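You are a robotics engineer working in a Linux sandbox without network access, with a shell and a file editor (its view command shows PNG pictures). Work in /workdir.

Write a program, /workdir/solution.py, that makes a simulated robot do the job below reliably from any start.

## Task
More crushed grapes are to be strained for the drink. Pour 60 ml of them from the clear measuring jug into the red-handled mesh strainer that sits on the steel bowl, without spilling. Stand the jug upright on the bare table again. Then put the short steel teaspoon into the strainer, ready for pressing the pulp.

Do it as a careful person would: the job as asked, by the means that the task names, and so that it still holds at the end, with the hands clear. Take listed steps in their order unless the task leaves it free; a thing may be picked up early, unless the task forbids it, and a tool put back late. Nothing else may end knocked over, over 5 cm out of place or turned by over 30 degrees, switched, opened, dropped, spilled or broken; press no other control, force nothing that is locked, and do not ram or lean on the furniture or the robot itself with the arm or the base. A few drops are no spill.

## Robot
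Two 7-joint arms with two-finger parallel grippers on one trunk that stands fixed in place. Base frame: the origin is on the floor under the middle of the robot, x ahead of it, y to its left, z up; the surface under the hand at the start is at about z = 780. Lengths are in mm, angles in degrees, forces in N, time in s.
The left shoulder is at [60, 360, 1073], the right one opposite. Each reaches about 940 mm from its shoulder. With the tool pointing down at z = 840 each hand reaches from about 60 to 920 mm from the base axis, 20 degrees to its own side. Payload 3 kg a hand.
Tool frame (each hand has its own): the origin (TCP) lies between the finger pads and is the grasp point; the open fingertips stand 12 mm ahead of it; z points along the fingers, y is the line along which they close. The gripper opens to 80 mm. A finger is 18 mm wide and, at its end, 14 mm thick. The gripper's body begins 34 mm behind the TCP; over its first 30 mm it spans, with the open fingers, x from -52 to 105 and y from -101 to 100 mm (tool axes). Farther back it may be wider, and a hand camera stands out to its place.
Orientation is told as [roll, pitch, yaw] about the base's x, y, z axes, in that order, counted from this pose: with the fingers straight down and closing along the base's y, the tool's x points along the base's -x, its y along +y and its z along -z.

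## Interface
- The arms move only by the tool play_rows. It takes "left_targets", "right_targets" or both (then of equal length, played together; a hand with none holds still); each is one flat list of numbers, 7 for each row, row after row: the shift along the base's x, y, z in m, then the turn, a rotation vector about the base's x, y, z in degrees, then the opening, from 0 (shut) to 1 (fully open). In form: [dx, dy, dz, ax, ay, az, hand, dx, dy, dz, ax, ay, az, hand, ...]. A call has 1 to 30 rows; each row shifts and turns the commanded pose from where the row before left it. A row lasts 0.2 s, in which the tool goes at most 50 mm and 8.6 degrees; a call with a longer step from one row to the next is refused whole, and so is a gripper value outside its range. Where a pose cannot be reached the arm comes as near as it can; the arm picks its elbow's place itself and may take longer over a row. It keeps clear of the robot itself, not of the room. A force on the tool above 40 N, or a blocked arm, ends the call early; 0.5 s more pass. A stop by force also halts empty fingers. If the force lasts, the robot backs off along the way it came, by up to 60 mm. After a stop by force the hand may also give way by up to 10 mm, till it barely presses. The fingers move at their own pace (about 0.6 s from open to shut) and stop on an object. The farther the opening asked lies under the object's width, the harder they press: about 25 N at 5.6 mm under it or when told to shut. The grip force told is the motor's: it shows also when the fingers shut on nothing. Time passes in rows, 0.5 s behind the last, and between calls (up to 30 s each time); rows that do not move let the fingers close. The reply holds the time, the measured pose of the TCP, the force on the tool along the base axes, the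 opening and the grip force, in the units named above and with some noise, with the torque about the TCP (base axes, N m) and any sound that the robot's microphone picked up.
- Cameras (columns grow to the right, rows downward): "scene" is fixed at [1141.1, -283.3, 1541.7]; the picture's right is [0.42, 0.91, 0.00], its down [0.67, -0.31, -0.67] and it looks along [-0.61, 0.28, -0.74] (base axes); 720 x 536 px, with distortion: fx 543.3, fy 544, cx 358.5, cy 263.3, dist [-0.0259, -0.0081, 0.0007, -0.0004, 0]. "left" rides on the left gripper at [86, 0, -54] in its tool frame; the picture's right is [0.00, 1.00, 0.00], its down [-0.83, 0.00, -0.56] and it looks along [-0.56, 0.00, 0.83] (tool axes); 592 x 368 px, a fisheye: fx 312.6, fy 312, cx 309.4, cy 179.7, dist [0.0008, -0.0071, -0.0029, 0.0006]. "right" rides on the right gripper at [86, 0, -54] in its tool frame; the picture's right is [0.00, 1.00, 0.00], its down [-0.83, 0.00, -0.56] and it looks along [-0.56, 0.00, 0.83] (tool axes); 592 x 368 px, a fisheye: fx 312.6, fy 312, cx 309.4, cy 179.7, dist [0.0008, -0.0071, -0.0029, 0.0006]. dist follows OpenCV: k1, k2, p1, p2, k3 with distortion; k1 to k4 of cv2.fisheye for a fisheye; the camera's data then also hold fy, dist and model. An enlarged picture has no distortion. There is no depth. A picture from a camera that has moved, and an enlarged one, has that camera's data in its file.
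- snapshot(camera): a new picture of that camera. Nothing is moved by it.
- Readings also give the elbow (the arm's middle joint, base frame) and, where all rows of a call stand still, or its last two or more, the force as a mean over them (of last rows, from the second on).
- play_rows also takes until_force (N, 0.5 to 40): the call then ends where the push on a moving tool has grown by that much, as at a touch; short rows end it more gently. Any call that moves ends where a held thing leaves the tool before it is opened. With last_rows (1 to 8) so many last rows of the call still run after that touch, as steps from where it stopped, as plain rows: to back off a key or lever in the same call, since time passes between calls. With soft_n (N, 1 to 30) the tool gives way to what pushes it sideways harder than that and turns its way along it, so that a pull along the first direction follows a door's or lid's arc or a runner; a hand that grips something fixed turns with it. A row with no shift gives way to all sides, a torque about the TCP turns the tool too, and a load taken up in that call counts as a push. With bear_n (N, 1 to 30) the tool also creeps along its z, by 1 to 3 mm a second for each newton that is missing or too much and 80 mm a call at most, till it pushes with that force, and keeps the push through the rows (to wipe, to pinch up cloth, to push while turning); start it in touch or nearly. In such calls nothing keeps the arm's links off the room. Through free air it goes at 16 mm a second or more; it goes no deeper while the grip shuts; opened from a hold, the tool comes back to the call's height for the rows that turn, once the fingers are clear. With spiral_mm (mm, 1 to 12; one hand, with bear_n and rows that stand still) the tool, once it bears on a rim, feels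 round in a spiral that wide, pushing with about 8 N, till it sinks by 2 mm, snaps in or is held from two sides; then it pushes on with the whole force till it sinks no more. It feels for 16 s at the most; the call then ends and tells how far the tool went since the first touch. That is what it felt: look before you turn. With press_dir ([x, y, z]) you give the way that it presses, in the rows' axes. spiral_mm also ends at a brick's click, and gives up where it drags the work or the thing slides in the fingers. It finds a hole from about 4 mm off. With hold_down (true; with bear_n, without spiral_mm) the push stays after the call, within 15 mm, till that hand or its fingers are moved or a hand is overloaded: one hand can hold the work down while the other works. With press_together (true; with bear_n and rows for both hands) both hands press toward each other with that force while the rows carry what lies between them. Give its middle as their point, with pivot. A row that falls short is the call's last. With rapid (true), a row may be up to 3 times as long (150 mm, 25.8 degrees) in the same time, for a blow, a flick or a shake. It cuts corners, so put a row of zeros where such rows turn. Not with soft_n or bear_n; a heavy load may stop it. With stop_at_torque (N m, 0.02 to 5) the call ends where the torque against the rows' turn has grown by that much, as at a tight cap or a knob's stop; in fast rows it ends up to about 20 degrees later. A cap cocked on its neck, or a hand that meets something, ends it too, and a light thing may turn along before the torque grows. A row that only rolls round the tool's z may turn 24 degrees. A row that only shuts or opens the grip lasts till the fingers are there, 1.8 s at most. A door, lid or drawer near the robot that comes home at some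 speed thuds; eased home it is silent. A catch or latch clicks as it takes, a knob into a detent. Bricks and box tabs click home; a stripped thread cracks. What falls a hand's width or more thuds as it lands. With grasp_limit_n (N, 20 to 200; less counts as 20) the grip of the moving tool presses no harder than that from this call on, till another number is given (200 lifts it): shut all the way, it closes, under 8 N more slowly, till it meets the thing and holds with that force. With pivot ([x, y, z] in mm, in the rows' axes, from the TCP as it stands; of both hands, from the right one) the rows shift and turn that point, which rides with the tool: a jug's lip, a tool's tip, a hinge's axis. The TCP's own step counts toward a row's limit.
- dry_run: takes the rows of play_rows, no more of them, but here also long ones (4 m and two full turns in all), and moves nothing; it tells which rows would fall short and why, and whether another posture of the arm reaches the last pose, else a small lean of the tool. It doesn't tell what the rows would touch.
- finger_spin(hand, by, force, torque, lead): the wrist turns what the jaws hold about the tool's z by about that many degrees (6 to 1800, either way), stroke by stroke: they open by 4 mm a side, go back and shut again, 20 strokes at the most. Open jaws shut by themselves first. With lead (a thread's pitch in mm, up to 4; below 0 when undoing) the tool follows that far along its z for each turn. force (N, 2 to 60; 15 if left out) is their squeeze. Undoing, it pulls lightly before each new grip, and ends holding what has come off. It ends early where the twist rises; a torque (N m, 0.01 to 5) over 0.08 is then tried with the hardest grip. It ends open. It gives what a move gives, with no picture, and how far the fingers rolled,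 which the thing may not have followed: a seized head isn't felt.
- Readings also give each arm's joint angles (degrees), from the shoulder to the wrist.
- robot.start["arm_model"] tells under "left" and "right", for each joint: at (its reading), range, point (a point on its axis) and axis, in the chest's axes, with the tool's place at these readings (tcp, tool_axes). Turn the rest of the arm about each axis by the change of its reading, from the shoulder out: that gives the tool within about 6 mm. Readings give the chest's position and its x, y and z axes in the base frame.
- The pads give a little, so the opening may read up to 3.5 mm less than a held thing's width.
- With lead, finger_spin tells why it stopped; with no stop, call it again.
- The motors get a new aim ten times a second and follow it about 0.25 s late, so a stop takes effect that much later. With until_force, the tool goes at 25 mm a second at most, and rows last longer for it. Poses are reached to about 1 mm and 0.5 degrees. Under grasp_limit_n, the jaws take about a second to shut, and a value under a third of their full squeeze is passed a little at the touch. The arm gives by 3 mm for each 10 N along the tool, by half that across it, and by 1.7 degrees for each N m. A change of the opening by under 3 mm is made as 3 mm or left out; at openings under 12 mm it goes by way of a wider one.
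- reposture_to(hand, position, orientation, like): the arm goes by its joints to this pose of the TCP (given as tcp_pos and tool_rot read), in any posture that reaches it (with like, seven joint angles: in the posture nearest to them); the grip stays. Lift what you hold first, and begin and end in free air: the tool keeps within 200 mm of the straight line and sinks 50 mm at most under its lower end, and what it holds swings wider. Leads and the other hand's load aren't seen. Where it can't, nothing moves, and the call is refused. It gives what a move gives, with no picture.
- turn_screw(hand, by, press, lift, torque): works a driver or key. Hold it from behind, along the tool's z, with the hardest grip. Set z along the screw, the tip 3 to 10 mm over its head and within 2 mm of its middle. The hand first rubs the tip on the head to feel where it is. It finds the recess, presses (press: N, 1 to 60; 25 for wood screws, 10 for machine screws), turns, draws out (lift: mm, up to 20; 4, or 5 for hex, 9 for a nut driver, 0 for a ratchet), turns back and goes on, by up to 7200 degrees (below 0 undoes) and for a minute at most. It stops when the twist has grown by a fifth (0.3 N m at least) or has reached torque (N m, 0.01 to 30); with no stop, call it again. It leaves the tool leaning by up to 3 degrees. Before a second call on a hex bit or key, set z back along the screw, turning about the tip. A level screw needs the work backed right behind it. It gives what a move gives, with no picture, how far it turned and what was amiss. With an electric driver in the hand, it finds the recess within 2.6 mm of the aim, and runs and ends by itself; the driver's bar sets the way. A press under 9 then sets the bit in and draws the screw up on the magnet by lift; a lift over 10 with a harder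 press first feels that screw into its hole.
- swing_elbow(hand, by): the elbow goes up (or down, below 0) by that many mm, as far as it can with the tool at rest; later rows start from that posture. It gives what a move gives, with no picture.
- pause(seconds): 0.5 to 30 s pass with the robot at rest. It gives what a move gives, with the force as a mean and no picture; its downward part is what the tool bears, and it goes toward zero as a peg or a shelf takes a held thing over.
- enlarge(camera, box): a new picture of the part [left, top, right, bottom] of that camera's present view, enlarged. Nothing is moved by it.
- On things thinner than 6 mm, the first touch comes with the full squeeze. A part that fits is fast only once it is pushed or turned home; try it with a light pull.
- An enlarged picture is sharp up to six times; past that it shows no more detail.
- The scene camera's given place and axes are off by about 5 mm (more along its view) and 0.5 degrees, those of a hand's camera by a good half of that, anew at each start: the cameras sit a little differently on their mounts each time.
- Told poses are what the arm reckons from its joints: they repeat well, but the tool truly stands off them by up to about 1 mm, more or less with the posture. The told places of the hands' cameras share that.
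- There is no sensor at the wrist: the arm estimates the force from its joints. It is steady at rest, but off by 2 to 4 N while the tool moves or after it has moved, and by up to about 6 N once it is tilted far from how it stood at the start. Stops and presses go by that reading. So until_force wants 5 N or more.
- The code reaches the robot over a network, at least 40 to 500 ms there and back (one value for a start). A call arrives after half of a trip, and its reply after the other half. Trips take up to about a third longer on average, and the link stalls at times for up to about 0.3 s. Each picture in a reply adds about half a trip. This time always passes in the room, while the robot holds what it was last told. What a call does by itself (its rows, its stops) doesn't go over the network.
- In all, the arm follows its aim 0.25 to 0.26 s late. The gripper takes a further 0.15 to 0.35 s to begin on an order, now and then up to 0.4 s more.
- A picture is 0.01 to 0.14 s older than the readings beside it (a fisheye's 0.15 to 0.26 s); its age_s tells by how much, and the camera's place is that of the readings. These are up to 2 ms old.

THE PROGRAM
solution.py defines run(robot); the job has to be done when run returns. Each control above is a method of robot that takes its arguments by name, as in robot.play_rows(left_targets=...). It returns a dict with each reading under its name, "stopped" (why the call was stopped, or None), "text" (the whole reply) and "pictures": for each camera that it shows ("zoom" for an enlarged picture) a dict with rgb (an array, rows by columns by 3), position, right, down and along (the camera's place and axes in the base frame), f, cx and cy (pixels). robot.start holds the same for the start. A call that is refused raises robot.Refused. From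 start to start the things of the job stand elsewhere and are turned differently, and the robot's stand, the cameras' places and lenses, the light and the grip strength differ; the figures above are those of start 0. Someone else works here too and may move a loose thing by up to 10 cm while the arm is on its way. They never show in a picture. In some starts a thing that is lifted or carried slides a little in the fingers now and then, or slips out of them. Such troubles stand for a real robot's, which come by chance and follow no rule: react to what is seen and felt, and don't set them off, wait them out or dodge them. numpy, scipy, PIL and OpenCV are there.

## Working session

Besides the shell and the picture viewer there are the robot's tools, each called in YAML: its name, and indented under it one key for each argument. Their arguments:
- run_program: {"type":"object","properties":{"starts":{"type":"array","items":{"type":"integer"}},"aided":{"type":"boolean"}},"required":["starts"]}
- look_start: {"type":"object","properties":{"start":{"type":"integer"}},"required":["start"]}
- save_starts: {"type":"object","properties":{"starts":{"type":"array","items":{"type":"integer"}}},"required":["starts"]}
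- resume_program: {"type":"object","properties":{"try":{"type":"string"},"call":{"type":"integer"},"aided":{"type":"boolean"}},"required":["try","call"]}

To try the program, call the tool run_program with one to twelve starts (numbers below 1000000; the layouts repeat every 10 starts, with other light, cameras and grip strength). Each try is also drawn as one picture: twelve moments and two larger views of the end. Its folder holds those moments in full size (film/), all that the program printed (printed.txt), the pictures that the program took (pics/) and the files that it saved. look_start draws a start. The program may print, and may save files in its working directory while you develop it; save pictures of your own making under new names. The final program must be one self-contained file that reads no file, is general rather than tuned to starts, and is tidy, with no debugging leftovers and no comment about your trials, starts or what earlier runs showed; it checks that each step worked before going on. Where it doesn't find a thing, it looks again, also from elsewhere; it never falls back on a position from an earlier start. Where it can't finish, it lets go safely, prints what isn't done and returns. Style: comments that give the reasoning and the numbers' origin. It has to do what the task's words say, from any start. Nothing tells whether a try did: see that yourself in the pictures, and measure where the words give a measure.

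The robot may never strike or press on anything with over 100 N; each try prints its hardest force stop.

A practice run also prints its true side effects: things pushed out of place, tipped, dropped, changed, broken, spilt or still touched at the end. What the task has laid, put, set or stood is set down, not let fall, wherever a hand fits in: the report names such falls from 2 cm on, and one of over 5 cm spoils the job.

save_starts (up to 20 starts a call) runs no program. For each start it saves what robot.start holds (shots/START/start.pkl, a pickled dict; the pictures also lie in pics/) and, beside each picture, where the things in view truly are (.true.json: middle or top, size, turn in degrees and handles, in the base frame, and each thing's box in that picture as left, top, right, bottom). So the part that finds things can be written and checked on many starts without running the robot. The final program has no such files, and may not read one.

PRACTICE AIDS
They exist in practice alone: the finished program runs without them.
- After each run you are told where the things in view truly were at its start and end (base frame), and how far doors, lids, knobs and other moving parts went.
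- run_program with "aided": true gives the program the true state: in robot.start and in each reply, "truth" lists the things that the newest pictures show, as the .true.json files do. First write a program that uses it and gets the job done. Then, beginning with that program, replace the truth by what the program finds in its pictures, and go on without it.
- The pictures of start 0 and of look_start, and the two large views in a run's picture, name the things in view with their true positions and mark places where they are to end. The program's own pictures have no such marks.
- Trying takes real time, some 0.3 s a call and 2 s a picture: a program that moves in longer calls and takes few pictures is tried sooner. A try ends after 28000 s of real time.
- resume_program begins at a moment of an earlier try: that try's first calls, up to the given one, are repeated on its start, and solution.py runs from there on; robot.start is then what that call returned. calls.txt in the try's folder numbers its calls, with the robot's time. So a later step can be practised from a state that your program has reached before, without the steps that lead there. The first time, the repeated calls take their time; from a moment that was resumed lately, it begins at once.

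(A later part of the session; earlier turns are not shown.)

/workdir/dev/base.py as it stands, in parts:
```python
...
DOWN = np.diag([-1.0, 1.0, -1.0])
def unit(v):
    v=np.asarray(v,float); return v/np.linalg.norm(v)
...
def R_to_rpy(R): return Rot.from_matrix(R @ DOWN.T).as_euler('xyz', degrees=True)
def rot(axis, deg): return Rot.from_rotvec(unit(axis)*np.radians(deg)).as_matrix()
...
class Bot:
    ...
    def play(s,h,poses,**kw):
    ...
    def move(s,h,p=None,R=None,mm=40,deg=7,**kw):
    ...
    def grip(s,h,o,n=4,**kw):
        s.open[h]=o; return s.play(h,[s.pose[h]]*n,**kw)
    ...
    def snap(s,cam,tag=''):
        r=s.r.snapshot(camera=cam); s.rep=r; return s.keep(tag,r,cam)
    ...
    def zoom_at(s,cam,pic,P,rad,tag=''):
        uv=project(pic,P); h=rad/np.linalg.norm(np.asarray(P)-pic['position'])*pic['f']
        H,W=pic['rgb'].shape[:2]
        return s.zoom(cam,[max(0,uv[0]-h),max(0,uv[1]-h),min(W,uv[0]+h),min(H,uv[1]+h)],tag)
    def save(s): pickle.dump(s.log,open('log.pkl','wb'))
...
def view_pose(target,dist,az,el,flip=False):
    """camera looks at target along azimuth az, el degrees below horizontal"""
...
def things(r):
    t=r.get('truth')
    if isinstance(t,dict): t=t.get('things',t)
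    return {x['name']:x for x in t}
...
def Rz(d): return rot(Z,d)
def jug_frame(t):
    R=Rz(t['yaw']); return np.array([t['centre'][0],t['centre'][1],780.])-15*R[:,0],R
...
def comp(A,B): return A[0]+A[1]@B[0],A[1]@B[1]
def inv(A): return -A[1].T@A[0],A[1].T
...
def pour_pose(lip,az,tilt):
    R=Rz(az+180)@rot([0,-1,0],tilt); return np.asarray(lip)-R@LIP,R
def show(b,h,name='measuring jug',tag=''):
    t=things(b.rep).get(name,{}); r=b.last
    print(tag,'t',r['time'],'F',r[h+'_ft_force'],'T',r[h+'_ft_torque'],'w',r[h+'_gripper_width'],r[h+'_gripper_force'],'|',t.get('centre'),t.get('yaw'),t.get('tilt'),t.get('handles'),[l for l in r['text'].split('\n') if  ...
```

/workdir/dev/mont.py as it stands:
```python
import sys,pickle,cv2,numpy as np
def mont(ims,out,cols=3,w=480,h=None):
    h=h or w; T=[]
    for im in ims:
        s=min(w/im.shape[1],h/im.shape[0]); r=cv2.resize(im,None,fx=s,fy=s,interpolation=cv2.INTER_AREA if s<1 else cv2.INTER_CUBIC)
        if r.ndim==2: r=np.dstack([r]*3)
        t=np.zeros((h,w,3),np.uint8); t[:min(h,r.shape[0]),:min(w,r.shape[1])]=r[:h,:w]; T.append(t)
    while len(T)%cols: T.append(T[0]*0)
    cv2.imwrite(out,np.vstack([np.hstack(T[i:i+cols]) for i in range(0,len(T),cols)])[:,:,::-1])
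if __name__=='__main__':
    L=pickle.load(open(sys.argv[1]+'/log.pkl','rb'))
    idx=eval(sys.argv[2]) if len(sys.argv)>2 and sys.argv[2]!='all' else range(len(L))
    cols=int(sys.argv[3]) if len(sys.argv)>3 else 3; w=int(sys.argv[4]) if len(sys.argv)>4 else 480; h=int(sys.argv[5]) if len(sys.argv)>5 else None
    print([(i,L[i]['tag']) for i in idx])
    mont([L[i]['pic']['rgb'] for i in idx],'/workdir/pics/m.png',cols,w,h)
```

run_program:
  starts: [4]
  aided: true

```text
start 4: the program ran to its end; ended at 247 s after 130 calls; force stops 2, the hardest at 49 N; side effects: none; picture: runs/005_start4/film.png
truly, at the start (base frame, mm): measuring jug middle [466.0, 187.0, 852.0], turned -101.0 degrees; mesh strainer middle [743.0, 71.0, 830.0], turned -112.0 degrees; dark wooden table top [820.0, 50.0, 780.0], turned -90.0 degrees; teaspoon middle [462.0, -296.0, 784.0], turned 176.0 degrees; ice cube middle [653.0, -317.0, 792.0], turned 148.0 degrees; ice cube middle [664.0, -289.0, 792.0], turned -104.0 degrees; ice cube middle [690.0, -267.0, 792.0], turned 102.0 degrees; ice cube middle [666.0, -352.0, 792.0], turned 147.0 degrees; ice dish middle [695.0, -315.0, 798.0], turned -90.0 degrees; ice cube middle [695.0, -328.0, 792.0], turned 132.0 degrees; ice cube middle [706.0, -296.0, 792.0], turned 146.0 degrees; ice cube middle [701.0, -361.0, 792.0], turned -140.0 degrees; black grape middle [674.0, 390.0, 791.0], turned -83.0 degrees; ice cube middle [740.0, -301.0, 792.0], turned 3.0 degrees; ice cube middle [733.0, -340.0, 792.0], turned -3.0 degrees; black grape middle [706.0, 385.0, 791.0], turned 39.0 degrees
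truly, at the end (base frame, mm): measuring jug middle [453.0, 2.0, 852.0], turned -97.0 degrees; mesh strainer middle [743.0, 71.0, 830.0], turned -112.0 degrees; dark wooden table top [820.0, 50.0, 780.0], turned -90.0 degrees; teaspoon middle [462.0, -296.0, 784.0], turned 176.0 degrees; steel bowl middle [795.0, 48.0, 812.0], turned -90.0 degrees; pineapple print placemat middle [798.0, 50.0, 781.0], its own corners [[618.0, 310.0, 781.0], [618.0, -210.0, 781.0], [978.0, -210.0, 781.0], [978.0, 310.0, 781.0]], 100% lying open; ice cube middle [690.0, -267.0, 792.0], turned 102.0 degrees; ice cube middle [664.0, -289.0, 792.0], turned -104.0 degrees; kitchen scale tare button middle [644.0, 615.0, 799.0], slid to -0.0 (shut 0.0, open 2.0); ice cube middle [653.0, -317.0, 792.0], turned 148.0 degrees; ice cube middle [706.0, -296.0, 792.0], turned 146.0 degrees; ice dish middle [695.0, -315.0, 798.0], turned -90.0 degrees; ice cube middle [740.0, -301.0, 792.0], turned 3.0 degrees; ice cube middle [695.0, -328.0, 792.0], turned 132.0 degrees; ice cube middle [666.0, -352.0, 792.0], turned 147.0 degrees; black grape middle [660.0, 441.0, 791.0], turned 67.0 degrees
truly, parts that move: kitchen scale tare button slides from 0 (shut) to 2 (open) mm: -0 at the start, -0 to -0 on the way, -0 at the end
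STOPPED stopped in row 9 (right hand): the held thing left the tool; the commanded pose is now the measured one
off by right 3.1 0.2 [23.9, 21.2, 27.9, 113.0, -13.1, 48.7, -20.1]
(0, 96, 115) [(0, 0, 0.0), (-25, 0, 0.0), (-50, 0, 0.0), (0, 0, 0.0)]
STOPPED stopped in row 10 (right hand): the force on the tool passed its limit at 49 N (the readings are from after the stop); the commanded pose is now the measured one
off by right 36.3 0.5 [26.0, 21.9, 25.4, 113.3, -13.2, 47.3, -20.2]
STOPPED stopped in row 6 (right hand): the held thing left the tool; the commanded pose is now the measured one
off by right 1.0 13.7 [20.6, 15.7, 29.1, 121.0, -3.2, 35.4, -28.1]
(0, 74, 130) [(0, 7, 21.8), (-25, 0, 0.0), (-50, 0, 0.0), (0, 0, 0.0)]
STOPPED stopped in row 10 (right hand): the arm was blocked (hand on something outside); the commanded pose is now the measured one
off by right 12.2 9.9 [-18.3, 50.6, 46.3, 130.1, 106.6, 89.9, -182.0]
(85, 76, 132) [(0, 3, 21.8), (-25, 3, 21.8), (-50, 18, 21.8), (0, 22, 21.8)]
STOPPED stopped in row 9 (right hand): the arm was blocked (hand on something outside); the commanded pose is now the measured one
off by right 12.7 12.2 [-20.7, 47.9, 44.9, 133.1, 105.1, 85.1, -180.9]
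off by right 4.5 1.1 [-17.4, 21.5, 49.9, 138.9, 115.3, 53.5, -164.3]
(80, 96, 105) [(0, 6, 21.8), (-25, 4, 21.8), (-50, 10, 21.8), (0, 27, 21.8)]
(45, 77, 132) [(0, 2, 21.8), (-25, 2, 22.1), (-50, 2, 21.8), (0, 38, 21.8)]
STOPPED stopped in row 6 (right hand): the force on the tool passed its limit at 40 N (the readings are from after the stop); the commanded pose is now the measured one
off by right 49.9 1.0 [-5.5, 10.9, 52.5, 133.6, 81.8, 19.2, -116.5]
(45, 96, 105) [(0, 6, 21.8), (-25, 14, 21.8), (-50, 5, 20.7), (0, 25, 21.8)]
('rim', 25, 128) [(0, 1, 4.8), (-25, 24, 4.8), (-50, 49, 4.8), (0, 0, 4.4)]
('rim', 90, 128) [(0, 1, 4.8), (-25, 23, 4.8), (-50, 47, 4.8), (0, 3, 4.8)]
off by right 6.0 1.1 [-15.1, 34.3, 58.1, 115.3, -32.5, 52.2, -25.0]
```

```bash
cd /workdir/runs/005_start4 && python3 /workdir/dev/mont.py . "[1,2,3,4]" 4 440
```

```text
[(1, 'side'), (2, 'front'), (3, 'front'), (4, 'front')]
```

View /workdir/pics/m.png

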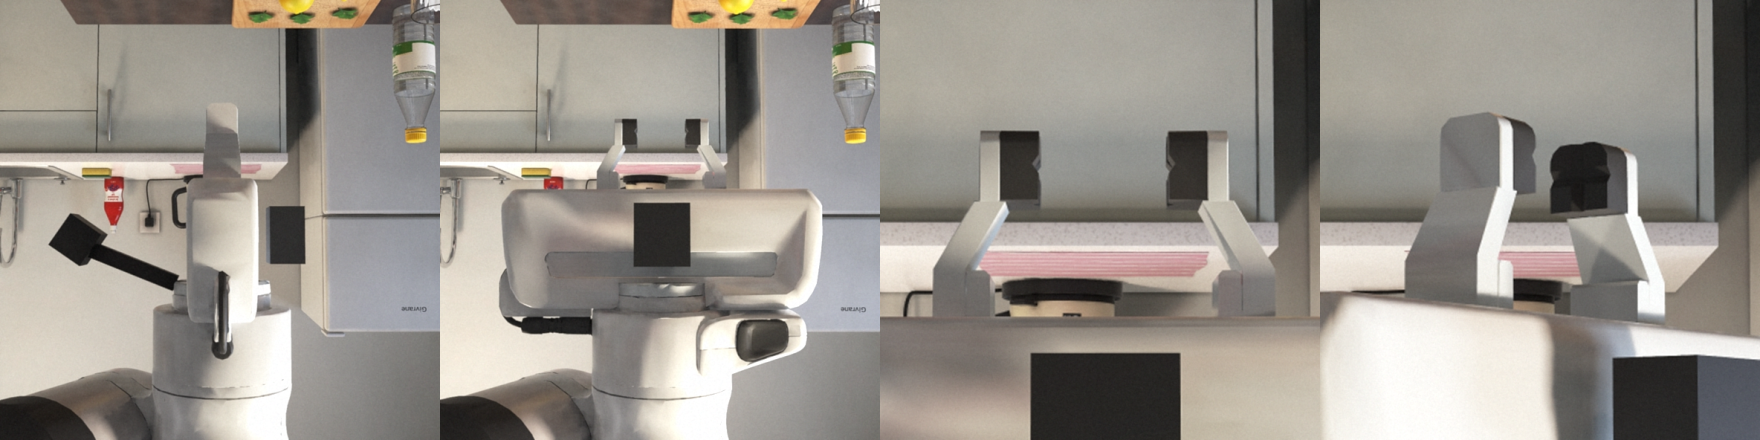

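```bash
cd /workdir && cat >> dev/base.py <<'EOF'
def rim_grasp(ang,z,flip=1):
    a=np.radians(3.6); R=Rz(ang); tz=np.array([-np.sin(a),0,-np.cos(a)]); tx=np.array([0,-1.*flip,0])
    return comp((np.zeros(3),R),(np.array([58.6-(145-z)*np.tan(a),0,z]),np.array([tx,np.cross(tz,tx),tz]).T))
EOF
cat > dev/e5.py <<'EOF'
def run(robot):
    b=Bot(robot); H='left'; O='right'
    T=things(robot.start)
    JF=jug_frame(T['measuring jug']); S=np.array(T['mesh strainer']['centre'])+[59,-20,20]
    G=rim_grasp(25,124,-1)
    p,R=comp(JF,G); print(R_to_rpy(R))
    b.move(H,[680,620,1000],DOWN); pic=b.snap(H,'scale'); print([t for t in b.rep['truth'] if 'scale' in t['name']])
    sc=[t for t in b.rep['truth'] if t['name']=='kitchen scale']
    SC=np.array(sc[0]['centre']) if sc else np.array([740,670,790.])
    b.open[H]=0.4
    b.move(H,p+[0,0,120],R); b.move(H,p,R,mm=15)
    b.snap(H,'pre'); show(b,H)
    b.grip(H,0,6)
    b.snap(H,'shut'); show(b,H)
    b.move(H,p+[0,0,110],R,mm=10)
    b.snap(H,'lift'); show(b,H)
    def weigh():
        q,Q=comp((np.array([SC[0]+10,SC[1],799.]),JF[1]),G)
        b.move(H,q+[0,0,90],Q,mm=20); b.move(H,q+[0,0,10],Q,mm=20); b.move(H,q+[0,0,-3],Q,mm=2,until_force=6)
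        b.grip(H,0.4,10); pic=b.snap('scene','w'); b.snap(H,'w')
        q=b.pose[H][0]
        b.move(H,q+[0,0,70]); b.move(H,[640,SC[1],1020],DOWN); pic=b.snap(H,'w'); b.zoom_at(H,pic,[650,SC[1],800],60,'weight')
        b.move(H,q+[0,0,70],Q); b.move(H,q,mm=15); b.grip(H,0,6); b.move(H,q+[0,0,90],mm=15)
        b.move(H,p+[0,0,110],R,mm=20)
    weigh()
    az=110; d=Rz(az)[:,0]
    lip=S-d*20
    def pose(t):
        J=pour_pose([lip[0],lip[1],0],az,t)
        low=comp(J,(np.array([-51,0,0]),np.eye(3)))[0][2]
        z=max(S[2]+35, S[2]+25-low-max(0,t-40)*1.2)
        return comp(pour_pose([lip[0],lip[1],z],az,t),G)
    b.move(H,*pose(0),mm=15,deg=3)
    b.play(H,[pose(t) for t in np.arange(2,65,2)])
    b.move(O,*view_pose(S+[0,0,50]-d*60,330,20,25))
    pic=b.snap(O,'w')
    for t in range(66,82,1):
        b.play(H,[pose(t-.5),pose(t)]+[pose(t)]*3)
        b.zoom_at(O,pic,S+[0,0,30]-d*50,120,str(t)); show(b,H,tag=t)
    for k in range(4):
        b.play(H,[pose(t)]*8); b.zoom_at(O,pic,S+[0,0,30]-d*50,120,'hold'); show(b,H,tag=t)
    b.snap(H,str(t)); b.snap('scene','t')
    print(b.last[H+'_joint angles'])
    b.play(H,[pose(t) for t in np.arange(78,-1,-3)])
    b.move(O,[450,-300,1100],DOWN)
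    b.move(H,p+[0,0,110],R,mm=15,deg=3)
    weigh()
    b.move(H,p+[0,0,15],R,mm=15)
    b.move(H,p+[0,0,0],R,mm=3)
    b.snap(H,'down'); show(b,H)
    b.grip(H,0.4,5)
    b.move(H,p-R[:,2]*80,R,mm=15)
    b.save()
EOF
cat dev/base.py dev/e5.py > solution.py
```

```text
(no output)
```

run_program:
  starts: [4]
  aided: true

```text
start 4: the program ran to its end; ended at 172 s after 94 calls; force stops 0; side effects: none; picture: runs/006_start4/film.png
truly, at the start (base frame, mm): measuring jug middle [466.0, 187.0, 852.0], turned -101.0 degrees; mesh strainer middle [743.0, 71.0, 830.0], turned -112.0 degrees; dark wooden table top [820.0, 50.0, 780.0], turned -90.0 degrees; teaspoon middle [462.0, -296.0, 784.0], turned 176.0 degrees; ice cube middle [653.0, -317.0, 792.0], turned 148.0 degrees; ice cube middle [664.0, -289.0, 792.0], turned -104.0 degrees; ice cube middle [690.0, -267.0, 792.0], turned 102.0 degrees; ice cube middle [666.0, -352.0, 792.0], turned 147.0 degrees; ice dish middle [695.0, -315.0, 798.0], turned -90.0 degrees; ice cube middle [695.0, -328.0, 792.0], turned 132.0 degrees; ice cube middle [706.0, -296.0, 792.0], turned 146.0 degrees; ice cube middle [701.0, -361.0, 792.0], turned -140.0 degrees; black grape middle [674.0, 390.0, 791.0], turned -83.0 degrees; ice cube middle [740.0, -301.0, 792.0], turned 3.0 degrees; ice cube middle [733.0, -340.0, 792.0], turned -3.0 degrees; black grape middle [706.0, 385.0, 791.0], turned 39.0 degrees
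truly, at the end (base frame, mm): measuring jug middle [464.0, 186.0, 852.0], turned -110.0 degrees; mesh strainer middle [743.0, 71.0, 830.0], turned -112.0 degrees; dark wooden table top [820.0, 50.0, 780.0], turned -90.0 degrees; teaspoon middle [462.0, -296.0, 784.0], turned 176.0 degrees; black grape middle [674.0, 390.0, 791.0], turned -83.0 degrees; ice cube middle [653.0, -317.0, 792.0], turned 148.0 degrees; steel bowl middle [795.0, 48.0, 812.0], turned -90.0 degrees; ice cube middle [664.0, -289.0, 792.0], turned -104.0 degrees; ice cube middle [666.0, -352.0, 792.0], turned 147.0 degrees; black grape middle [665.0, 414.0, 790.0], turned -174.0 degrees; black grape middle [706.0, 385.0, 791.0], turned 39.0 degrees; pineapple print placemat middle [798.0, 50.0, 781.0], its own corners [[618.0, 310.0, 781.0], [618.0, -210.0, 781.0], [978.0, -210.0, 781.0], [978.0, 310.0, 781.0]], 100% lying open; ice cube middle [690.0, -267.0, 792.0], turned 102.0 degrees; ice dish middle [695.0, -315.0, 798.0], turned -90.0 degrees; ice cube middle [695.0, -328.0, 792.0], turned 132.0 degrees; black grape middle [660.0, 441.0, 791.0], turned 67.0 degrees
truly, parts that move: kitchen scale tare button slides from 0 (shut) to 2 (open) mm: -0 at the start, -0 to -0 on the way, -0 at the end
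9.0, 652.0, 870.0] -110.0 0 [[711.0, 577.0, 878.0]] []
72 t 83.3 F [3.7, 6.8, -1.7] T [-0.45, 0.03, -0.5] w 0.0 16.9 | [739.0, 652.0, 870.0] -110.0 0 [[711.0, 577.0, 878.0]] []
73 t 85.2 F [2.0, 5.3, -3.3] T [-0.42, -0.05, -0.27] w 0.0 16.9 | [739.0, 652.0, 870.0] -110.0 0 [[711.0, 577.0, 878.0]] []
74 t 87.1 F [5.4, 4.9, -2.0] T [-0.29, 0.05, -0.66] w 0.0 16.7 | [739.0, 652.0, 870.0] -110.0 0 [[711.0, 577.0, 878.0]] []
75 t 89.0 F [3.7, 5.3, -2.4] T [-0.38, 0.07, -0.55] w 0.0 17.3 | [739.0, 652.0, 870.0] -110.0 0 [[711.0, 577.0, 878.0]] []
76 t 90.9 F [5.8, 4.9, -3.0] T [-0.45, 0.02, -0.61] w 0.0 17.1 | [739.0, 652.0, 870.0] -110.0 0 [[711.0, 577.0, 878.0]] []
77 t 92.8 F [4.5, 6.4, -2.7] T [-0.35, -0.07, -0.52] w 0.0 17.0 | [739.0, 652.0, 870.0] -110.0 0 [[711.0, 577.0, 878.0]] []
78 t 94.7 F [3.5, 5.3, -3.3] T [-0.35, -0.17, -0.66] w 0.0 17.4 | [739.0, 652.0, 870.0] -110.0 0 [[711.0, 577.0, 878.0]] []
79 t 96.6 F [4.7, 6.0, -3.0] T [-0.48, -0.19, -0.64] w 0.0 17.5 | [739.0, 652.0, 870.0] -110.0 0 [[711.0, 577.0, 878.0]] []
80 t 98.5 F [4.5, 5.3, -3.0] T [-0.25, -0.09, -0.65] w 0.0 16.8 | [739.0, 652.0, 870.0] -110.0 0 [[711.0, 577.0, 878.0]] []
81 t 100.5 F [4.1, 5.1, -1.7] T [-0.37, -0.11, -0.5] w 0.0 17.3 | [739.0, 652.0, 870.0] -110.0 0 [[711.0, 577.0, 878.0]] []
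81 t 103.0 F [4.0, 5.1, -1.7] T [-0.36, -0.11, -0.47] w 0.0 16.4 | [739.0, 652.0, 870.0] -110.0 0 [[711.0, 577.0, 878.0]] []
81 t 105.5 F [4.1, 5.1, -1.8] T [-0.37, -0.11, -0.48] w 0.0 17.1 | [739.0, 652.0, 870.0] -110.0 0 [[711.0, 577.0, 878.0]] []
81 t 108.0 F [4.1, 5.1, -1.8] T [-0.37, -0.12, -0.48] w 0.0 17.3 | [739.0, 652.0, 870.0] -110.0 0 [[711.0, 577.0, 878.0]] []
81 t 110.5 F [4.0, 5.1, -1.7] T [-0.37, -0.11, -0.48] w 0.0 17.1 | [739.0, 652.0, 870.0] -110.0 0 [[711.0, 577.0, 878.0]] []
[-42.5, 59.0, 73.9, 107.7, 58.2, 18.1, -200.5]
off by left 140.1 9.4 [21.5, -34.2, 5.5, 159.0, -0.1, 57.1, -149.4]
off by left 139.2 9.5 [-6.3, 23.1, -25.8, 97.7, 7.5, 60.2, -209.4]
off by left 139.4 9.5 [-10.6, 28.0, -20.4, 102.2, 7.8, 50.4, -209.1]
off by left 139.4 9.5 [-10.9, 29.0, -20.0, 102.6, 8.1, 49.0, -209.2]
off by left 139.5 9.5 [-10.8, 23.6, -20.4, 99.7, 5.5, 56.9, -207.9]
STOPPED stopped in row 23 (left hand): the arm was blocked (hand on something outside); the commanded pose is now the measured one
off by left 121.3 31.9 [1.6, 16.9, -42.5, 109.4, 12.2, 59.7, -78.0]
 t 167.4 F [-1.2, 1.2, -3.9] T [-0.25, -0.17, 0.16] w 3.1 22.0 | [464.0, 187.0, 853.0] -110.0 0 [[437.0, 112.0, 861.0]] []
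```

```bash
cd /workdir/runs/006_start4 && cut -c1-420 printed.txt | head -22; python3 - <<'EOF'
import pickle
L=pickle.load(open('log.pkl','rb'))
print([(i,l['tag']) for i,l in enumerate(L)])
EOF
python3 /workdir/dev/mont.py . "[0,2,3,4,7,-2]" 3 560 400
```

```text
[  -3.6    0.  -166. ]
[{'name': 'kitchen scale tare button', 'centre': [644.0, 615.0, 799.0], 'handles': [[644.0, 615.0, 801.0]], 'moves': 'slides', 'axis': [0.0, 0.0, -1.0], 'now': -0.0, 'shut_open': [0.0, 2.0]}, {'name': 'kitchen scale', 'centre': [730.0, 670.0, 789.0], 'size': [170.0, 220.0, 18.0], 'yaw': -90.0, 'tilt': 0, 'foot_top_z': [780.0, 798.0]}]
 t 11.1 F [-0.7, 1.5, -1.4] T [-0.16, 0.17, 0.04] w 31.6 0.2 | [466.0, 187.0, 852.0] -101.0 0 [[450.0, 108.0, 860.0]] []
 t 13.6 F [-0.6, 1.3, -0.9] T [-0.05, 0.16, 0.08] w 4.4 21.9 | [467.0, 187.0, 853.0] -103.0 0 [[449.0, 109.0, 860.0]] []
 t 16.8 F [-0.8, -0.4, -4.4] T [-0.15, -0.2, 0.0] w 4.4 22.0 | [467.0, 187.0, 962.0] -103.0 1 [[449.0, 109.0, 970.0]] []
STOPPED stopped in row 7 (left hand): the force on the tool changed by as much as was asked; the commanded pose now lies on the row's line, as far along as the tool got
off by left 5.3 0.2 [-17.3, 43.2, -2.8, 76.1, -2.2, 60.4, -184.1]
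STOPPED stopped in row 5 (left hand): the held thing left the tool; the commanded pose is now the measured one
off by left 28.4 0.1 [-18.2, 39.7, -1.7, 72.8, -2.6, 67.3, -184.5]
off by left 140.9 9.5 [24.9, 66.1, 13.6, 23.5, -13.6, 94.0, -114.3]
66 t 72.0 F [3.8, 4.6, -3.9] T [-0.58, 0.06, -0.48] w 0.0 17.5 | [739.0, 652.0, 870.0] -110.0 0 [[711.0, 577.0, 878.0]] []
67 t 73.8 F [3.0, 4.2, -3.4] T [-0.28, -0.19, -0.47] w 0.0 17.5 | [739.0, 652.0, 870.0] -110.0 0 [[711.0, 577.0, 878.0]] []
68 t 75.8 F [4.3, 5.7, -3.5] T [-0.56, -0.12, -0.66] w 0.0 17.5 | [739.0, 652.0, 870.0] -110.0 0 [[711.0, 577.0, 878.0]] []
69 t 77.6 F [2.5, 5.0, -2.1] T [-0.39, -0.02, -0.35] w 0.0 17.1 | [739.0, 652.0, 870.0] -110.0 0 [[711.0, 577.0, 878.0]] []
70 t 79.5 F [5.0, 4.3, -2.8] T [-0.32, 0.2, -0.58] w 0.0 17.2 | [739.0, 652.0, 870.0] -110.0 0 [[711.0, 577.0, 878.0]] []
71 t 81.4 F [3.3, 6.3, -2.1] T [-0.37, -0.13, -0.51] w 0.0 17.4 | [739.0, 652.0, 870.0] -110.0 0 [[711.0, 577.0, 878.0]] []
72 t 83.3 F [3.7, 6.8, -1.7] T [-0.45, 0.03, -0.5] w 0.0 16.9 | [739.0, 652.0, 870.0] -110.0 0 [[711.0, 577.0, 878.0]] []
73 t 85.2 F [2.0, 5.3, -3.3] T [-0.42, -0.05, -0.27] w 0.0 16.9 | [739.0, 652.0, 870.0] -110.0 0 [[711.0, 577.0, 878.0]] []
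74 t 87.1 F [5.4, 4.9, -2.0] T [-0.29, 0.05, -0.66] w 0.0 16.7 | [739.0, 652.0, 870.0] -110.0 0 [[711.0, 577.0, 878.0]] []
75 t 89.0 F [3.7, 5.3, -2.4] T [-0.38, 0.07, -0.55] w 0.0 17.3 | [739.0, 652.0, 870.0] -110.0 0 [[711.0, 577.0, 878.0]] []
76 t 90.9 F [5.8, 4.9, -3.0] T [-0.45, 0.02, -0.61] w 0.0 17.1 | [739.0, 652.0, 870.0] -110.0 0 [[711.0, 577.0, 878.0]] []
77 t 92.8 F [4.5, 6.4, -2.7] T [-0.35, -0.07, -0.52] w 0.0 17.0 | [739.0, 652.0, 870.0] -110.0 0 [[711.0, 577.0, 878.0]] []
[(0, 'scale'), (1, 'pre'), (2, 'shut'), (3, 'lift'), (4, 'w'), (5, 'w'), (6, 'w'), (7, 'weight'), (8, 'w'), (9, '66'), (10, '67'), (11, '68'), (12, '69'), (13, '70'), (14, '71'), (15, '72'), (16, '73'), (17, '74'), (18, '75'), (19, '76'), (20, '77'), (21, '78'), (22, '79'), (23, '80'), (24, '81'), (25, 'hold'), (26, 'hold'), (27, 'hold'), (28, 'hold'), (29, '81'), (30, 't'), (31, 'w'), (32, 'w'), (33, 'w'), (34, 'weight'), (35, 'down')]
[(0, 'scale'), (2, 'shut'), (3, 'lift'), (4, 'w'), (7, 'weight'), (-2, 'weight')]
```

View /workdir/pics/m.png

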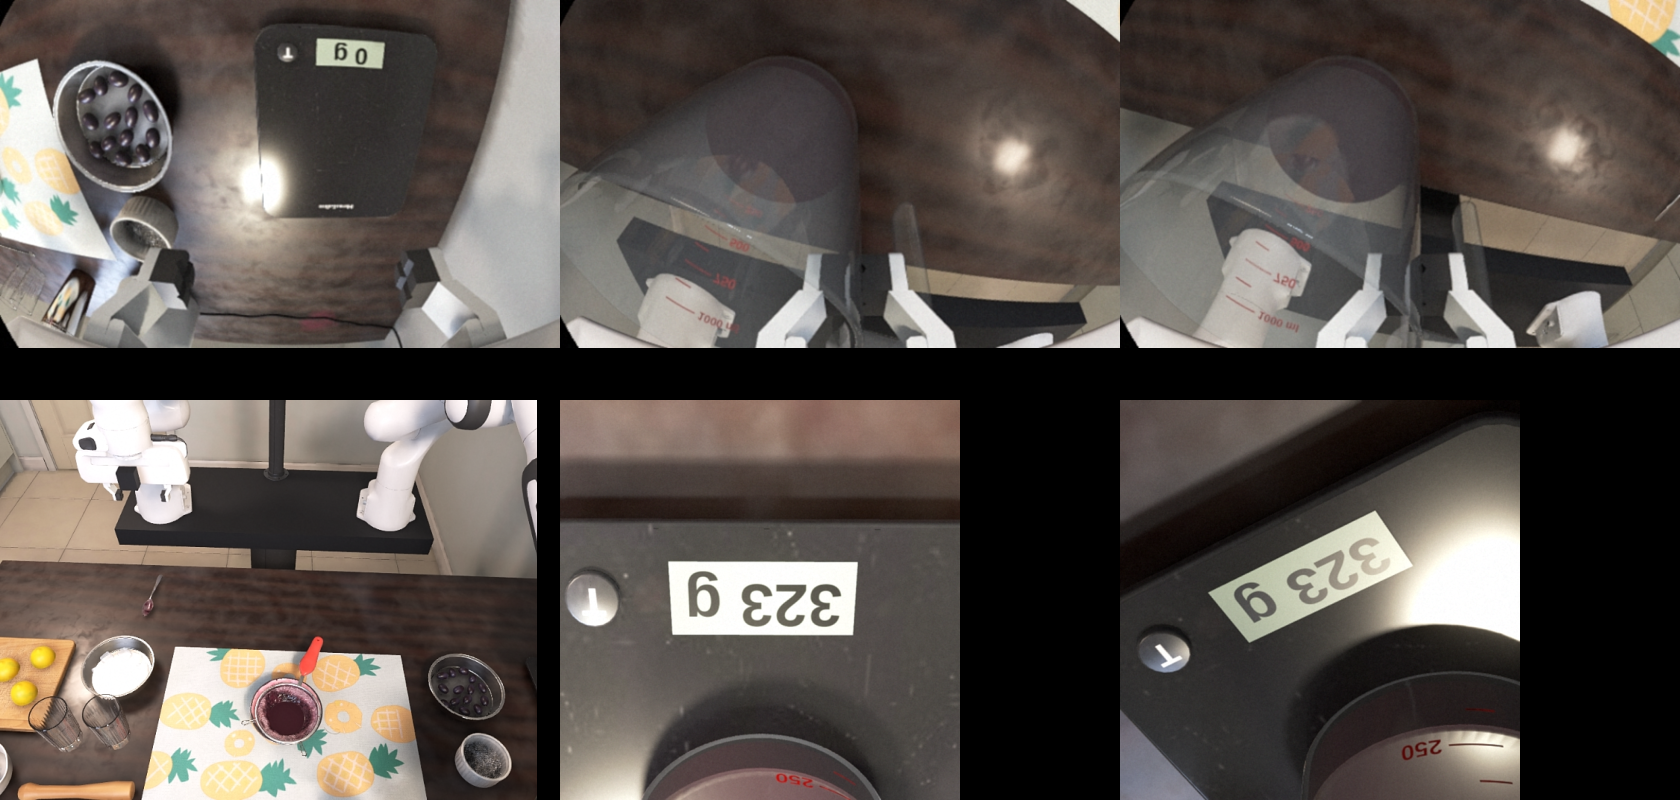

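```bash
cd /workdir/runs/006_start4 && python3 - <<'EOF'
import pickle
L=pickle.load(open('log.pkl','rb'))
for i in [1,2,3,4,5,6,7,8,9,31,32,33,35]:
    l=L[i]; t=[t for t in l['truth'] if 'jug' in t['name']]
    r=l['read']
    print(i,l['tag'],r['time'],r['left_tcp_pos'],r['left_tool_rot'],r['left_gripper_width'],r['left_ft_force'],[(x['centre'],x['yaw'],x['tilt'],x['handles']) for x in t])
EOF
sed -n 1,30p calls.txt | tr '\n' ';'; grep -n "" ../005_start4/calls.txt | sed -n 10,40p | cut -d: -f2 | tr '\n' ';'
```

```text
1 pre 11.1 [483.3, 146.6, 904.1] [-3.6, 0.1, -165.9] 31.6 [-0.7, 1.5, -1.4] [([466.0, 187.0, 852.0], -101.0, 0, [[450.0, 108.0, 860.0]])]
2 shut 13.6 [483.2, 146.6, 904.2] [-3.8, 0.2, -165.8] 4.4 [-0.6, 1.3, -0.9] [([467.0, 187.0, 853.0], -103.0, 0, [[449.0, 109.0, 860.0]])]
3 lift 16.8 [483.9, 147.2, 1013.9] [-3.6, -0.2, -165.8] 4.4 [-0.8, -0.4, -4.4] [([467.0, 187.0, 962.0], -103.0, 1, [[449.0, 109.0, 970.0]])]
4 w 30.2 [755.7, 614.8, 924.5] [-3.8, 0.0, -165.9] 31.6 [-0.1, 0.6, -1.0] [([738.0, 655.0, 870.0], -107.0, 0, [[715.0, 579.0, 878.0]])]
5 w 30.2 [755.7, 614.8, 924.5] [-3.8, 0.0, -165.9] 31.6 [-0.1, 0.6, -1.0] [([738.0, 655.0, 870.0], -107.0, 0, [[715.0, 579.0, 878.0]])]
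6 w 37.2 [640.1, 669.9, 1019.3] [0.2, -0.1, 0.2] 31.6 [-0.2, -0.1, -2.6] [([738.0, 655.0, 870.0], -107.0, 0, [[715.0, 579.0, 878.0]])]
7 weight 37.2 [640.1, 669.9, 1019.3] [0.2, -0.1, 0.2] 31.6 [-0.2, -0.1, -2.6] [([738.0, 655.0, 870.0], -107.0, 0, [[715.0, 579.0, 878.0]])]
8 w 70.0 [733.0, 43.2, 998.1] [59.7, -13.6, -153.3] 0.0 [4.4, 5.6, -3.1] [([739.0, 652.0, 870.0], -110.0, 0, [[711.0, 577.0, 878.0]])]
9 66 72.0 [731.5, 46.9, 994.7] [61.6, -14.1, -153.7] 0.0 [3.8, 4.6, -3.9] [([739.0, 652.0, 870.0], -110.0, 0, [[711.0, 577.0, 878.0]])]
31 w 139.8 [633.0, 683.9, 925.4] [-3.6, -0.3, -175.5] 32.0 [-0.3, 2.1, -0.4] [([739.0, 652.0, 870.0], -110.0, 0, [[711.0, 577.0, 878.0]])]
32 w 139.8 [633.0, 683.9, 925.4] [-3.6, -0.3, -175.5] 32.0 [-0.3, 2.1, -0.4] [([739.0, 652.0, 870.0], -110.0, 0, [[711.0, 577.0, 878.0]])]
33 w 146.4 [535.0, 730.8, 1018.6] [-0.8, 1.1, -31.9] 32.0 [-1.2, 0.7, -1.1] [([739.0, 652.0, 870.0], -110.0, 0, [[711.0, 577.0, 878.0]])]
35 down 167.4 [481.9, 146.9, 903.6] [-3.6, -0.2, -165.9] 3.1 [-1.2, 1.2, -3.9] [([464.0, 187.0, 853.0], -110.0, 0, [[437.0, 112.0, 861.0]])]
1 3.0 s play_rows;2 3.1 s snapshot;3 8.8 s play_rows;4 11.1 s play_rows;5 11.2 s snapshot;6 13.6 s play_rows;7 13.8 s snapshot;8 16.8 s play_rows;9 16.9 s snapshot;10 23.2 s play_rows;11 24.7 s play_rows;12 27.1 s play_rows;13 30.2 s play_rows;14 30.3 s snapshot;15 30.6 s snapshot;16 31.7 s play_rows;17 37.2 s play_rows;18 37.3 s snapshot;19 37.6 s enlarge;20 43.2 s play_rows;21 44.9 s play_rows;22 47.3 s play_rows;23 48.9 s play_rows;24 55.1 s play_rows;25 60.1 s play_rows;26 66.9 s play_rows;27 68.0 s play_rows;28 70.0 s play_rows;29 70.2 s snapshot;30 72.0 s play_rows;10 17.1 s play_rows;11 17.3 s snapshot;12 20.4 s play_rows;13 22.1 s play_rows;14 25.1 s play_rows;15 27.4 s play_rows;16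 27.5 s snapshot;17 30.8 s play_rows;18 31.0 s snapshot;19 34.3 s play_rows;20 34.5 s snapshot;21 40.2 s play_rows;22 40.3 s snapshot;23 43.0 s play_rows;24 45.7 s play_rows;25 47.0 s play_rows;26 47.1 s snapshot;27 48.1 s play_rows;28 49.7 s play_rows;29 52.0 s play_rows;30 54.5 s play_rows;31 54.6 s snapshot;32 56.4 s play_rows;33 56.5 s snapshot;34 61.2 s play_rows;35 61.4 s snapshot;36 67.1 s play_rows;37 67.2 s snapshot;38 70.6 s play_rows;39 72.8 s play_rows;40 74.5 s play_rows;
```

```bash
cd /workdir && cat >> dev/base.py <<'EOF'
class Kin:
    def __init__(s,start,h):
        m=start['arm_model'][h]; C=np.array(start['chest axes']).T; o=np.array(start['chest position'])
        s.q0=np.radians(m['at']); s.lo,s.hi=np.radians(m['range']).T
        s.pt=np.array(m['point'])@C.T+o; s.ax=np.array([unit(a) for a in m['axis']])@C.T
        s.p0=C@m['tcp']+o; s.R0=Rot.from_matrix(C@np.array(m['tool_axes']).T).as_matrix()
    def fk(s,q):
        Rs=Rot.from_rotvec(s.ax*(q-s.q0)[:,None]).as_matrix()
        R=np.eye(3); t=np.zeros(3); A=[];P=[]
        for i in range(7):
            A.append(R@s.ax[i]); P.append(R@s.pt[i]+t)
            R=R@Rs[i]; t=P[-1]-R@s.pt[i]
        p=R@s.p0+t; A=np.array(A);P=np.array(P)
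        return p,R@s.R0,np.vstack([np.cross(A,p-P).T/400,A.T]),P
    def step(s,q,pose,n=6):
        for k in range(n):
            p,R,J,_=s.fk(q)
            e=np.r_[(pose[0]-p)/400,Rot.from_matrix(pose[1]@R.T).as_rotvec()]
            Ji=J.T@np.linalg.inv(J@J.T+1e-3*np.eye(6))
            u=(2*q-s.lo-s.hi)/(s.hi-s.lo)
            pull=-0.3*u**5-0.03*u*np.array([0,0,1,0,0,0,0])
            q=np.clip(q+np.clip(Ji@e+(k<n-2)*(pull-Ji@(J@pull)),-.3,.3),s.lo,s.hi)
        p,R,J,_=s.fk(q)
        e=np.r_[(pose[0]-p)/400,Rot.from_matrix(pose[1]@R.T).as_rotvec()]
        return q,np.linalg.norm(e),np.linalg.svd(J,compute_uv=False)[-1]
EOF
cat > dev/k1.py <<'EOF'
import sys; sys.path.insert(0,'dev')
from base import *
st=pickle.load(open('shots/4/start.pkl','rb'))
K=Kin(st,'left')
q=np.radians([-42.5, 59.0, 73.9, 107.7, 58.2, 18.1, -200.5]); p,R,_,_=K.fk(q); print(p,R_to_rpy(R))
L=pickle.load(open('runs/006_start4/log.pkl','rb')); print(L[29]['read']['left_tcp_pos'],L[29]['read']['left_tool_rot'])
for S in ([752,51,850],[852,1,850],[852,101,850]):
  S=np.array(S,float); print(S)
  for side in (1,-1):
    for flip in (1,-1):
      G=rim_grasp(33.75*side,124,flip); out=[]
      for az in range(45,226,15):
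        d=Rz(az)[:,0]; lip=S-d*20
        def pose(t):
            J=pour_pose([lip[0],lip[1],0],az,t)
            low=comp(J,(np.array([-51,0,0]),np.eye(3)))[0][2]
            z=max(S[2]+35, S[2]+25-low-max(0,t-40)*1.2)
            return comp(pour_pose([lip[0],lip[1],z],az,t),G)
        best=(-99,0,0)
        for q7 in (-150,-45,60):
            q=K.q0.copy(); q[6]=np.radians(q7); q,e,sv=K.step(q,pose(0),30); m=99; s=9
            for t in range(0,91,10):
                q,e,sv=K.step(q,pose(t)); mm=np.degrees(np.minimum(q-K.lo,K.hi-q)); s=min(s,sv)
                if e>.005: m=-1;break
                if mm.min()<m: m=mm.min(); j=mm.argmin()+1
            if m>best[0]: best=(m,j,s)
        out.append('%d:%d(j%d,%.2f)'%(az,*best) if best[0]>0 else '%d:-'%az)
      print(' ',side,flip,' '.join(out))
EOF
time python3 dev/k1.py
```

```text
[ 721.96863863   73.64801339 1008.43482999] [  77.12006533  -15.18460792 -157.61471897]
[722.4, 74.4, 1008.1] [77.1, -15.1, -157.6]
[752.  51. 850.]Traceback (most recent call last):
  File "/workdir/dev/k1.py", line 26, in <module>
    if m>best[0]: best=(m,j,s)
                          ^
NameError: name 'j' is not defined

real	0m0.367s
user	0m0.448s
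sys	0m0.079s
```

```bash
cd /workdir && sed -i 's/m=99; s=9/m=99; s=9; j=0/' dev/k1.py && time python3 dev/k1.py
```

```text
[ 721.96863863   73.64801339 1008.43482999] [  77.12006533  -15.18460792 -157.61471897]
[722.4, 74.4, 1008.1] [77.1, -15.1, -157.6]
[752.  51. 850.]
  1 1 45:- 60:- 75:- 90:- 105:- 120:- 135:- 150:- 165:- 180:- 195:- 210:- 225:34(j4,0.07)
  1 -1 45:- 60:- 75:- 90:- 105:- 120:- 135:- 150:- 165:- 180:- 195:- 210:- 225:34(j4,0.08)
  -1 1 45:- 60:42(j2,0.22) 75:50(j2,0.19) 90:- 105:- 120:- 135:- 150:- 165:- 180:- 195:- 210:- 225:-
  -1 -1 45:- 60:- 75:- 90:- 105:- 120:- 135:- 150:- 165:- 180:- 195:- 210:- 225:-
[852.   1. 850.]
  1 1 45:- 60:- 75:- 90:- 105:- 120:- 135:- 150:- 165:- 180:- 195:- 210:- 225:-
  1 -1 45:- 60:- 75:- 90:- 105:- 120:- 135:- 150:- 165:- 180:- 195:- 210:- 225:-
  -1 1 45:- 60:- 75:- 90:- 105:- 120:- 135:- 150:- 165:- 180:- 195:- 210:- 225:-
  -1 -1 45:- 60:- 75:- 90:- 105:- 120:- 135:- 150:- 165:- 180:- 195:- 210:- 225:-
[852. 101. 850.]
  1 1 45:- 60:- 75:- 90:- 105:- 120:- 135:- 150:- 165:- 180:- 195:- 210:- 225:-
  1 -1 45:- 60:- 75:- 90:- 105:- 120:- 135:- 150:- 165:- 180:- 195:- 210:- 225:-
  -1 1 45:- 60:- 75:- 90:- 105:- 120:- 135:- 150:- 165:- 180:- 195:- 210:- 225:-
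  -1 -1 45:- 60:- 75:- 90:- 105:- 120:- 135:- 150:- 165:- 180:- 195:- 210:- 225:-
real	0m2.791s
user	0m2.943s
sys	0m0.048s
```

```bash
cd /workdir && sed -i 's/pose(0),30/pose(50),40/; s/range(0,91,10)/range(50,91,10)/' dev/k1.py && time python3 dev/k1.py
```

```text
[ 721.96863863   73.64801339 1008.43482999] [  77.12006533  -15.18460792 -157.61471897]
[722.4, 74.4, 1008.1] [77.1, -15.1, -157.6]
[752.  51. 850.]
  1 1 45:- 60:- 75:31(j2,0.11) 90:44(j2,0.16) 105:47(j2,0.19) 120:49(j2,0.21) 135:35(j5,0.15) 150:1(j5,0.13) 165:- 180:16(j5,0.20) 195:41(j5,0.25) 210:61(j5,0.30) 225:58(j2,0.31)
  1 -1 45:- 60:- 75:28(j2,0.11) 90:33(j7,0.16) 105:28(j2,0.19) 120:13(j2,0.21) 135:7(j6,0.16) 150:- 165:- 180:15(j7,0.12) 195:23(j7,0.22) 210:35(j7,0.29) 225:45(j7,0.29)
  -1 1 45:- 60:42(j2,0.22) 75:52(j2,0.30) 90:59(j2,0.31) 105:56(j5,0.29) 120:38(j6,0.14) 135:12(j5,0.16) 150:- 165:- 180:12(j2,0.08) 195:- 210:- 225:-
  -1 -1 45:- 60:4(j7,0.22) 75:- 90:- 105:- 120:9(j2,0.11) 135:- 150:- 165:- 180:44(j6,0.16) 195:48(j2,0.21) 210:47(j2,0.19) 225:43(j2,0.15)
[852.   1. 850.]
  1 1 45:- 60:- 75:- 90:- 105:- 120:- 135:- 150:- 165:- 180:- 195:- 210:- 225:-
  1 -1 45:- 60:- 75:- 90:- 105:- 120:- 135:- 150:- 165:- 180:- 195:- 210:- 225:-
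  -1 1 45:- 60:- 75:- 90:- 105:- 120:- 135:- 150:- 165:- 180:- 195:- 210:- 225:-
  -1 -1 45:- 60:- 75:- 90:- 105:- 120:- 135:- 150:- 165:- 180:- 195:- 210:- 225:-
[852. 101. 850.]
  1 1 45:- 60:- 75:- 90:- 105:- 120:- 135:- 150:- 165:- 180:- 195:28(j7,0.09) 210:39(j2,0.14) 225:42(j2,0.15)
  1 -1 45:- 60:- 75:- 90:- 105:- 120:- 135:- 150:- 165:- 180:- 195:18(j7,0.10) 210:40(j2,0.14) 225:42(j2,0.15)
  -1 1 45:- 60:- 75:22(j2,0.03) 90:41(j2,0.14) 105:41(j2,0.15) 120:37(j2,0.12) 135:28(j4,0.06) 150:- 165:- 180:- 195:- 210:- 225:-
  -1 -1 45:- 60:- 75:- 90:- 105:- 120:- 135:9(j2,0.07) 150:- 165:- 180:- 195:- 210:- 225:-
real	0m3.964s
user	0m4.055s
sys	0m0.061s
```

```bash
cd /workdir && cat >> dev/base.py <<'EOF'
def rim_grasp2(ang,z,flip,lean):
    p,R=rim_grasp(ang,z,flip)
    n=Rz(ang)@np.array([np.cos(np.radians(3.6)),0,-np.sin(np.radians(3.6))])
    return p,rot(n,-lean*np.sign(ang))@R
EOF
cat > dev/k1.py <<'EOF'
import sys; sys.path.insert(0,'dev')
from base import *
st=pickle.load(open('shots/4/start.pkl','rb'))
K=Kin(st,'left')
ang,lean,t0=map(float,sys.argv[1:4])
print(rim_grasp2(ang,131,1,lean))
for S in ([752,51,850],[852,1,850]):
  S=np.array(S,float); print(S)
  for side in (1,-1):
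    for flip in (1,-1):
      G=rim_grasp2(ang*side,131,flip,lean); out=[]
      for az in range(60,256,15):
        d=Rz(az)[:,0]; lip=S-d*8
        def pose(t):
            J=pour_pose([lip[0],lip[1],0],az,t)
            low=comp(J,(np.array([-51,0,0]),np.eye(3)))[0][2]
            z=max(S[2]+35, S[2]+20-low-max(0,t-40)*1.2)
            return comp(pour_pose([lip[0],lip[1],z],az,t),G)
        best=(-99,0,0)
        for q7 in (-150,-45,60):
          for q5 in (-60,60):
            q=K.q0.copy(); q[6]=np.radians(q7); q[4]=np.radians(q5); q,e,sv=K.step(q,pose(t0),40); m=99; s=9; j=0;q4=999
            for t in np.arange(t0,91,5):
                q,e,sv=K.step(q,pose(t)); mm=np.degrees(np.minimum(q-K.lo,K.hi-q)); s=min(s,sv);q4=min(q4,np.degrees(q[3]))
                if e>.005: m=-1;break
                if mm.min()<m: m=mm.min(); j=mm.argmin()+1
            if m>best[0]: best=(m,j,s)
        if best[0]>0: out.append('%d:%d(j%d,%.2f)'%(az,*best))
      print(' ',side,flip,' '.join(out))
EOF
python3 dev/k1.py 33.75 30 30; python3 dev/k1.py 33.75 30 0;  python3 dev/k1.py 56.25 25 30; python3 dev/k1.py 78.75 0 30
```

```text
(array([ 47.99175641,  32.06706643, 131.        ]), array([[ 0.50724214, -0.8298289 ,  0.23257131],
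       [-0.70263153, -0.55447394, -0.44594571],
       [ 0.49901336,  0.06279052, -0.8643165 ]]))
[752.  51. 850.]
  1 1 135:23(j4,0.02) 150:44(j7,0.17) 165:22(j5,0.17) 210:25(j5,0.11) 225:42(j5,0.24) 240:57(j5,0.31) 255:51(j2,0.35)
  1 -1 135:12(j2,0.03) 210:11(j5,0.15) 225:23(j7,0.23) 240:30(j7,0.30) 255:38(j7,0.32)
  -1 1 60:51(j2,0.34) 75:57(j2,0.28) 90:43(j5,0.19) 105:19(j5,0.08)
  -1 -1 60:16(j7,0.37) 75:7(j7,0.33) 150:28(j5,0.18) 165:43(j2,0.16)
[852.   1. 850.]
  1 1 210:35(j2,0.13) 225:41(j2,0.20) 240:37(j2,0.23) 255:21(j2,0.07)
  1 -1 210:14(j7,0.13) 225:29(j7,0.20) 240:35(j2,0.23) 255:20(j2,0.07)
  -1 1 60:27(j2,0.14) 75:38(j2,0.23) 90:40(j2,0.18) 105:32(j2,0.10)
  -1 -1 60:0(j7,0.14)
(array([ 47.99175641,  32.06706643, 131.        ]), array([[ 0.50724214, -0.8298289 ,  0.23257131],
       [-0.70263153, -0.55447394, -0.44594571],
       [ 0.49901336,  0.06279052, -0.8643165 ]]))
[752.  51. 850.]
  1 1 210:19(j5,0.20) 225:42(j5,0.24) 240:57(j2,0.29) 255:51(j2,0.35)
  1 -1 225:16(j7,0.18) 240:30(j7,0.26) 255:39(j2,0.30)
  -1 1 60:51(j2,0.31) 75:55(j5,0.29) 90:43(j6,0.17) 105:17(j5,0.12)
  -1 -1 60:14(j7,0.35)
[852.   1. 850.]
  1 1 225:30(j4,0.06) 240:37(j2,0.20) 255:22(j2,0.07)
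  1 -1 225:27(j2,0.06) 240:31(j2,0.20) 255:19(j2,0.07)
  -1 1 60:27(j2,0.14) 75:37(j2,0.18)
  -1 -1 60:0(j7,0.14)
(array([ 32.06706643,  47.99175641, 131.        ]), array([[ 0.76831023, -0.55447394,  0.31977811],
       [-0.4814534 , -0.8298289 , -0.28211101],
       [ 0.42178432,  0.06279052, -0.9045194 ]]))
[752.  51. 850.]
  1 1 120:36(j4,0.10) 135:38(j7,0.20) 150:30(j7,0.21) 165:1(j5,0.16) 195:12(j5,0.14) 210:41(j5,0.19) 225:52(j5,0.31) 240:52(j2,0.37) 255:43(j2,0.31)
  1 -1 120:32(j7,0.11) 135:16(j7,0.19) 150:9(j7,0.18) 210:1(j7,0.21) 225:4(j7,0.29) 240:20(j2,0.30) 255:23(j2,0.29)
  -1 1 60:43(j2,0.32) 75:50(j2,0.34) 90:52(j5,0.28) 105:38(j6,0.13) 120:8(j5,0.03)
  -1 -1 60:35(j7,0.33) 75:27(j7,0.37) 90:19(j7,0.32) 105:7(j7,0.25) 150:10(j5,0.12) 165:39(j5,0.21) 180:43(j2,0.18) 195:32(j2,0.07)
[852.   1. 850.]
  1 1 195:31(j5,0.10) 210:36(j2,0.18) 225:36(j2,0.21) 240:29(j2,0.18)
  1 -1 210:0(j7,0.18) 225:14(j7,0.21) 240:26(j2,0.18)
  -1 1 75:30(j2,0.21) 90:35(j2,0.20) 105:34(j2,0.16) 120:25(j2,0.06)
  -1 -1 75:14(j7,0.21) 90:2(j7,0.21)
(array([ 11.26045627,  56.61013652, 131.        ]), array([[ 0.98078528, -0.19470536, -0.01224982],
       [-0.19509032, -0.97884992, -0.06158402],
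       [ 0.        ,  0.06279052, -0.99802673]]))
[752.  51. 850.]
  1 1 120:7(j7,0.09) 135:3(j6,0.01) 180:11(j5,0.09) 195:39(j5,0.19) 210:57(j2,0.28) 225:58(j2,0.31) 240:51(j2,0.32) 255:39(j2,0.23)
  1 -1 120:37(j4,0.09) 135:36(j5,0.16) 150:4(j5,0.09) 195:2(j2,0.10) 210:3(j2,0.25) 225:13(j2,0.31) 240:17(j2,0.31) 255:17(j2,0.22)
  -1 1 60:41(j2,0.26) 75:51(j2,0.32) 90:58(j2,0.32) 105:53(j2,0.25) 120:34(j6,0.10) 135:3(j5,0.11)
  -1 -1 60:42(j2,0.26) 75:34(j7,0.30) 90:22(j7,0.31) 105:8(j7,0.31) 165:14(j5,0.10) 180:44(j2,0.15) 195:33(j4,0.07)
[852.   1. 850.]
  1 1 225:20(j4,0.00)
  1 -1 225:17(j2,0.00)
  -1 1 75:22(j4,0.01)
  -1 -1 75:13(j7,0.00)
```

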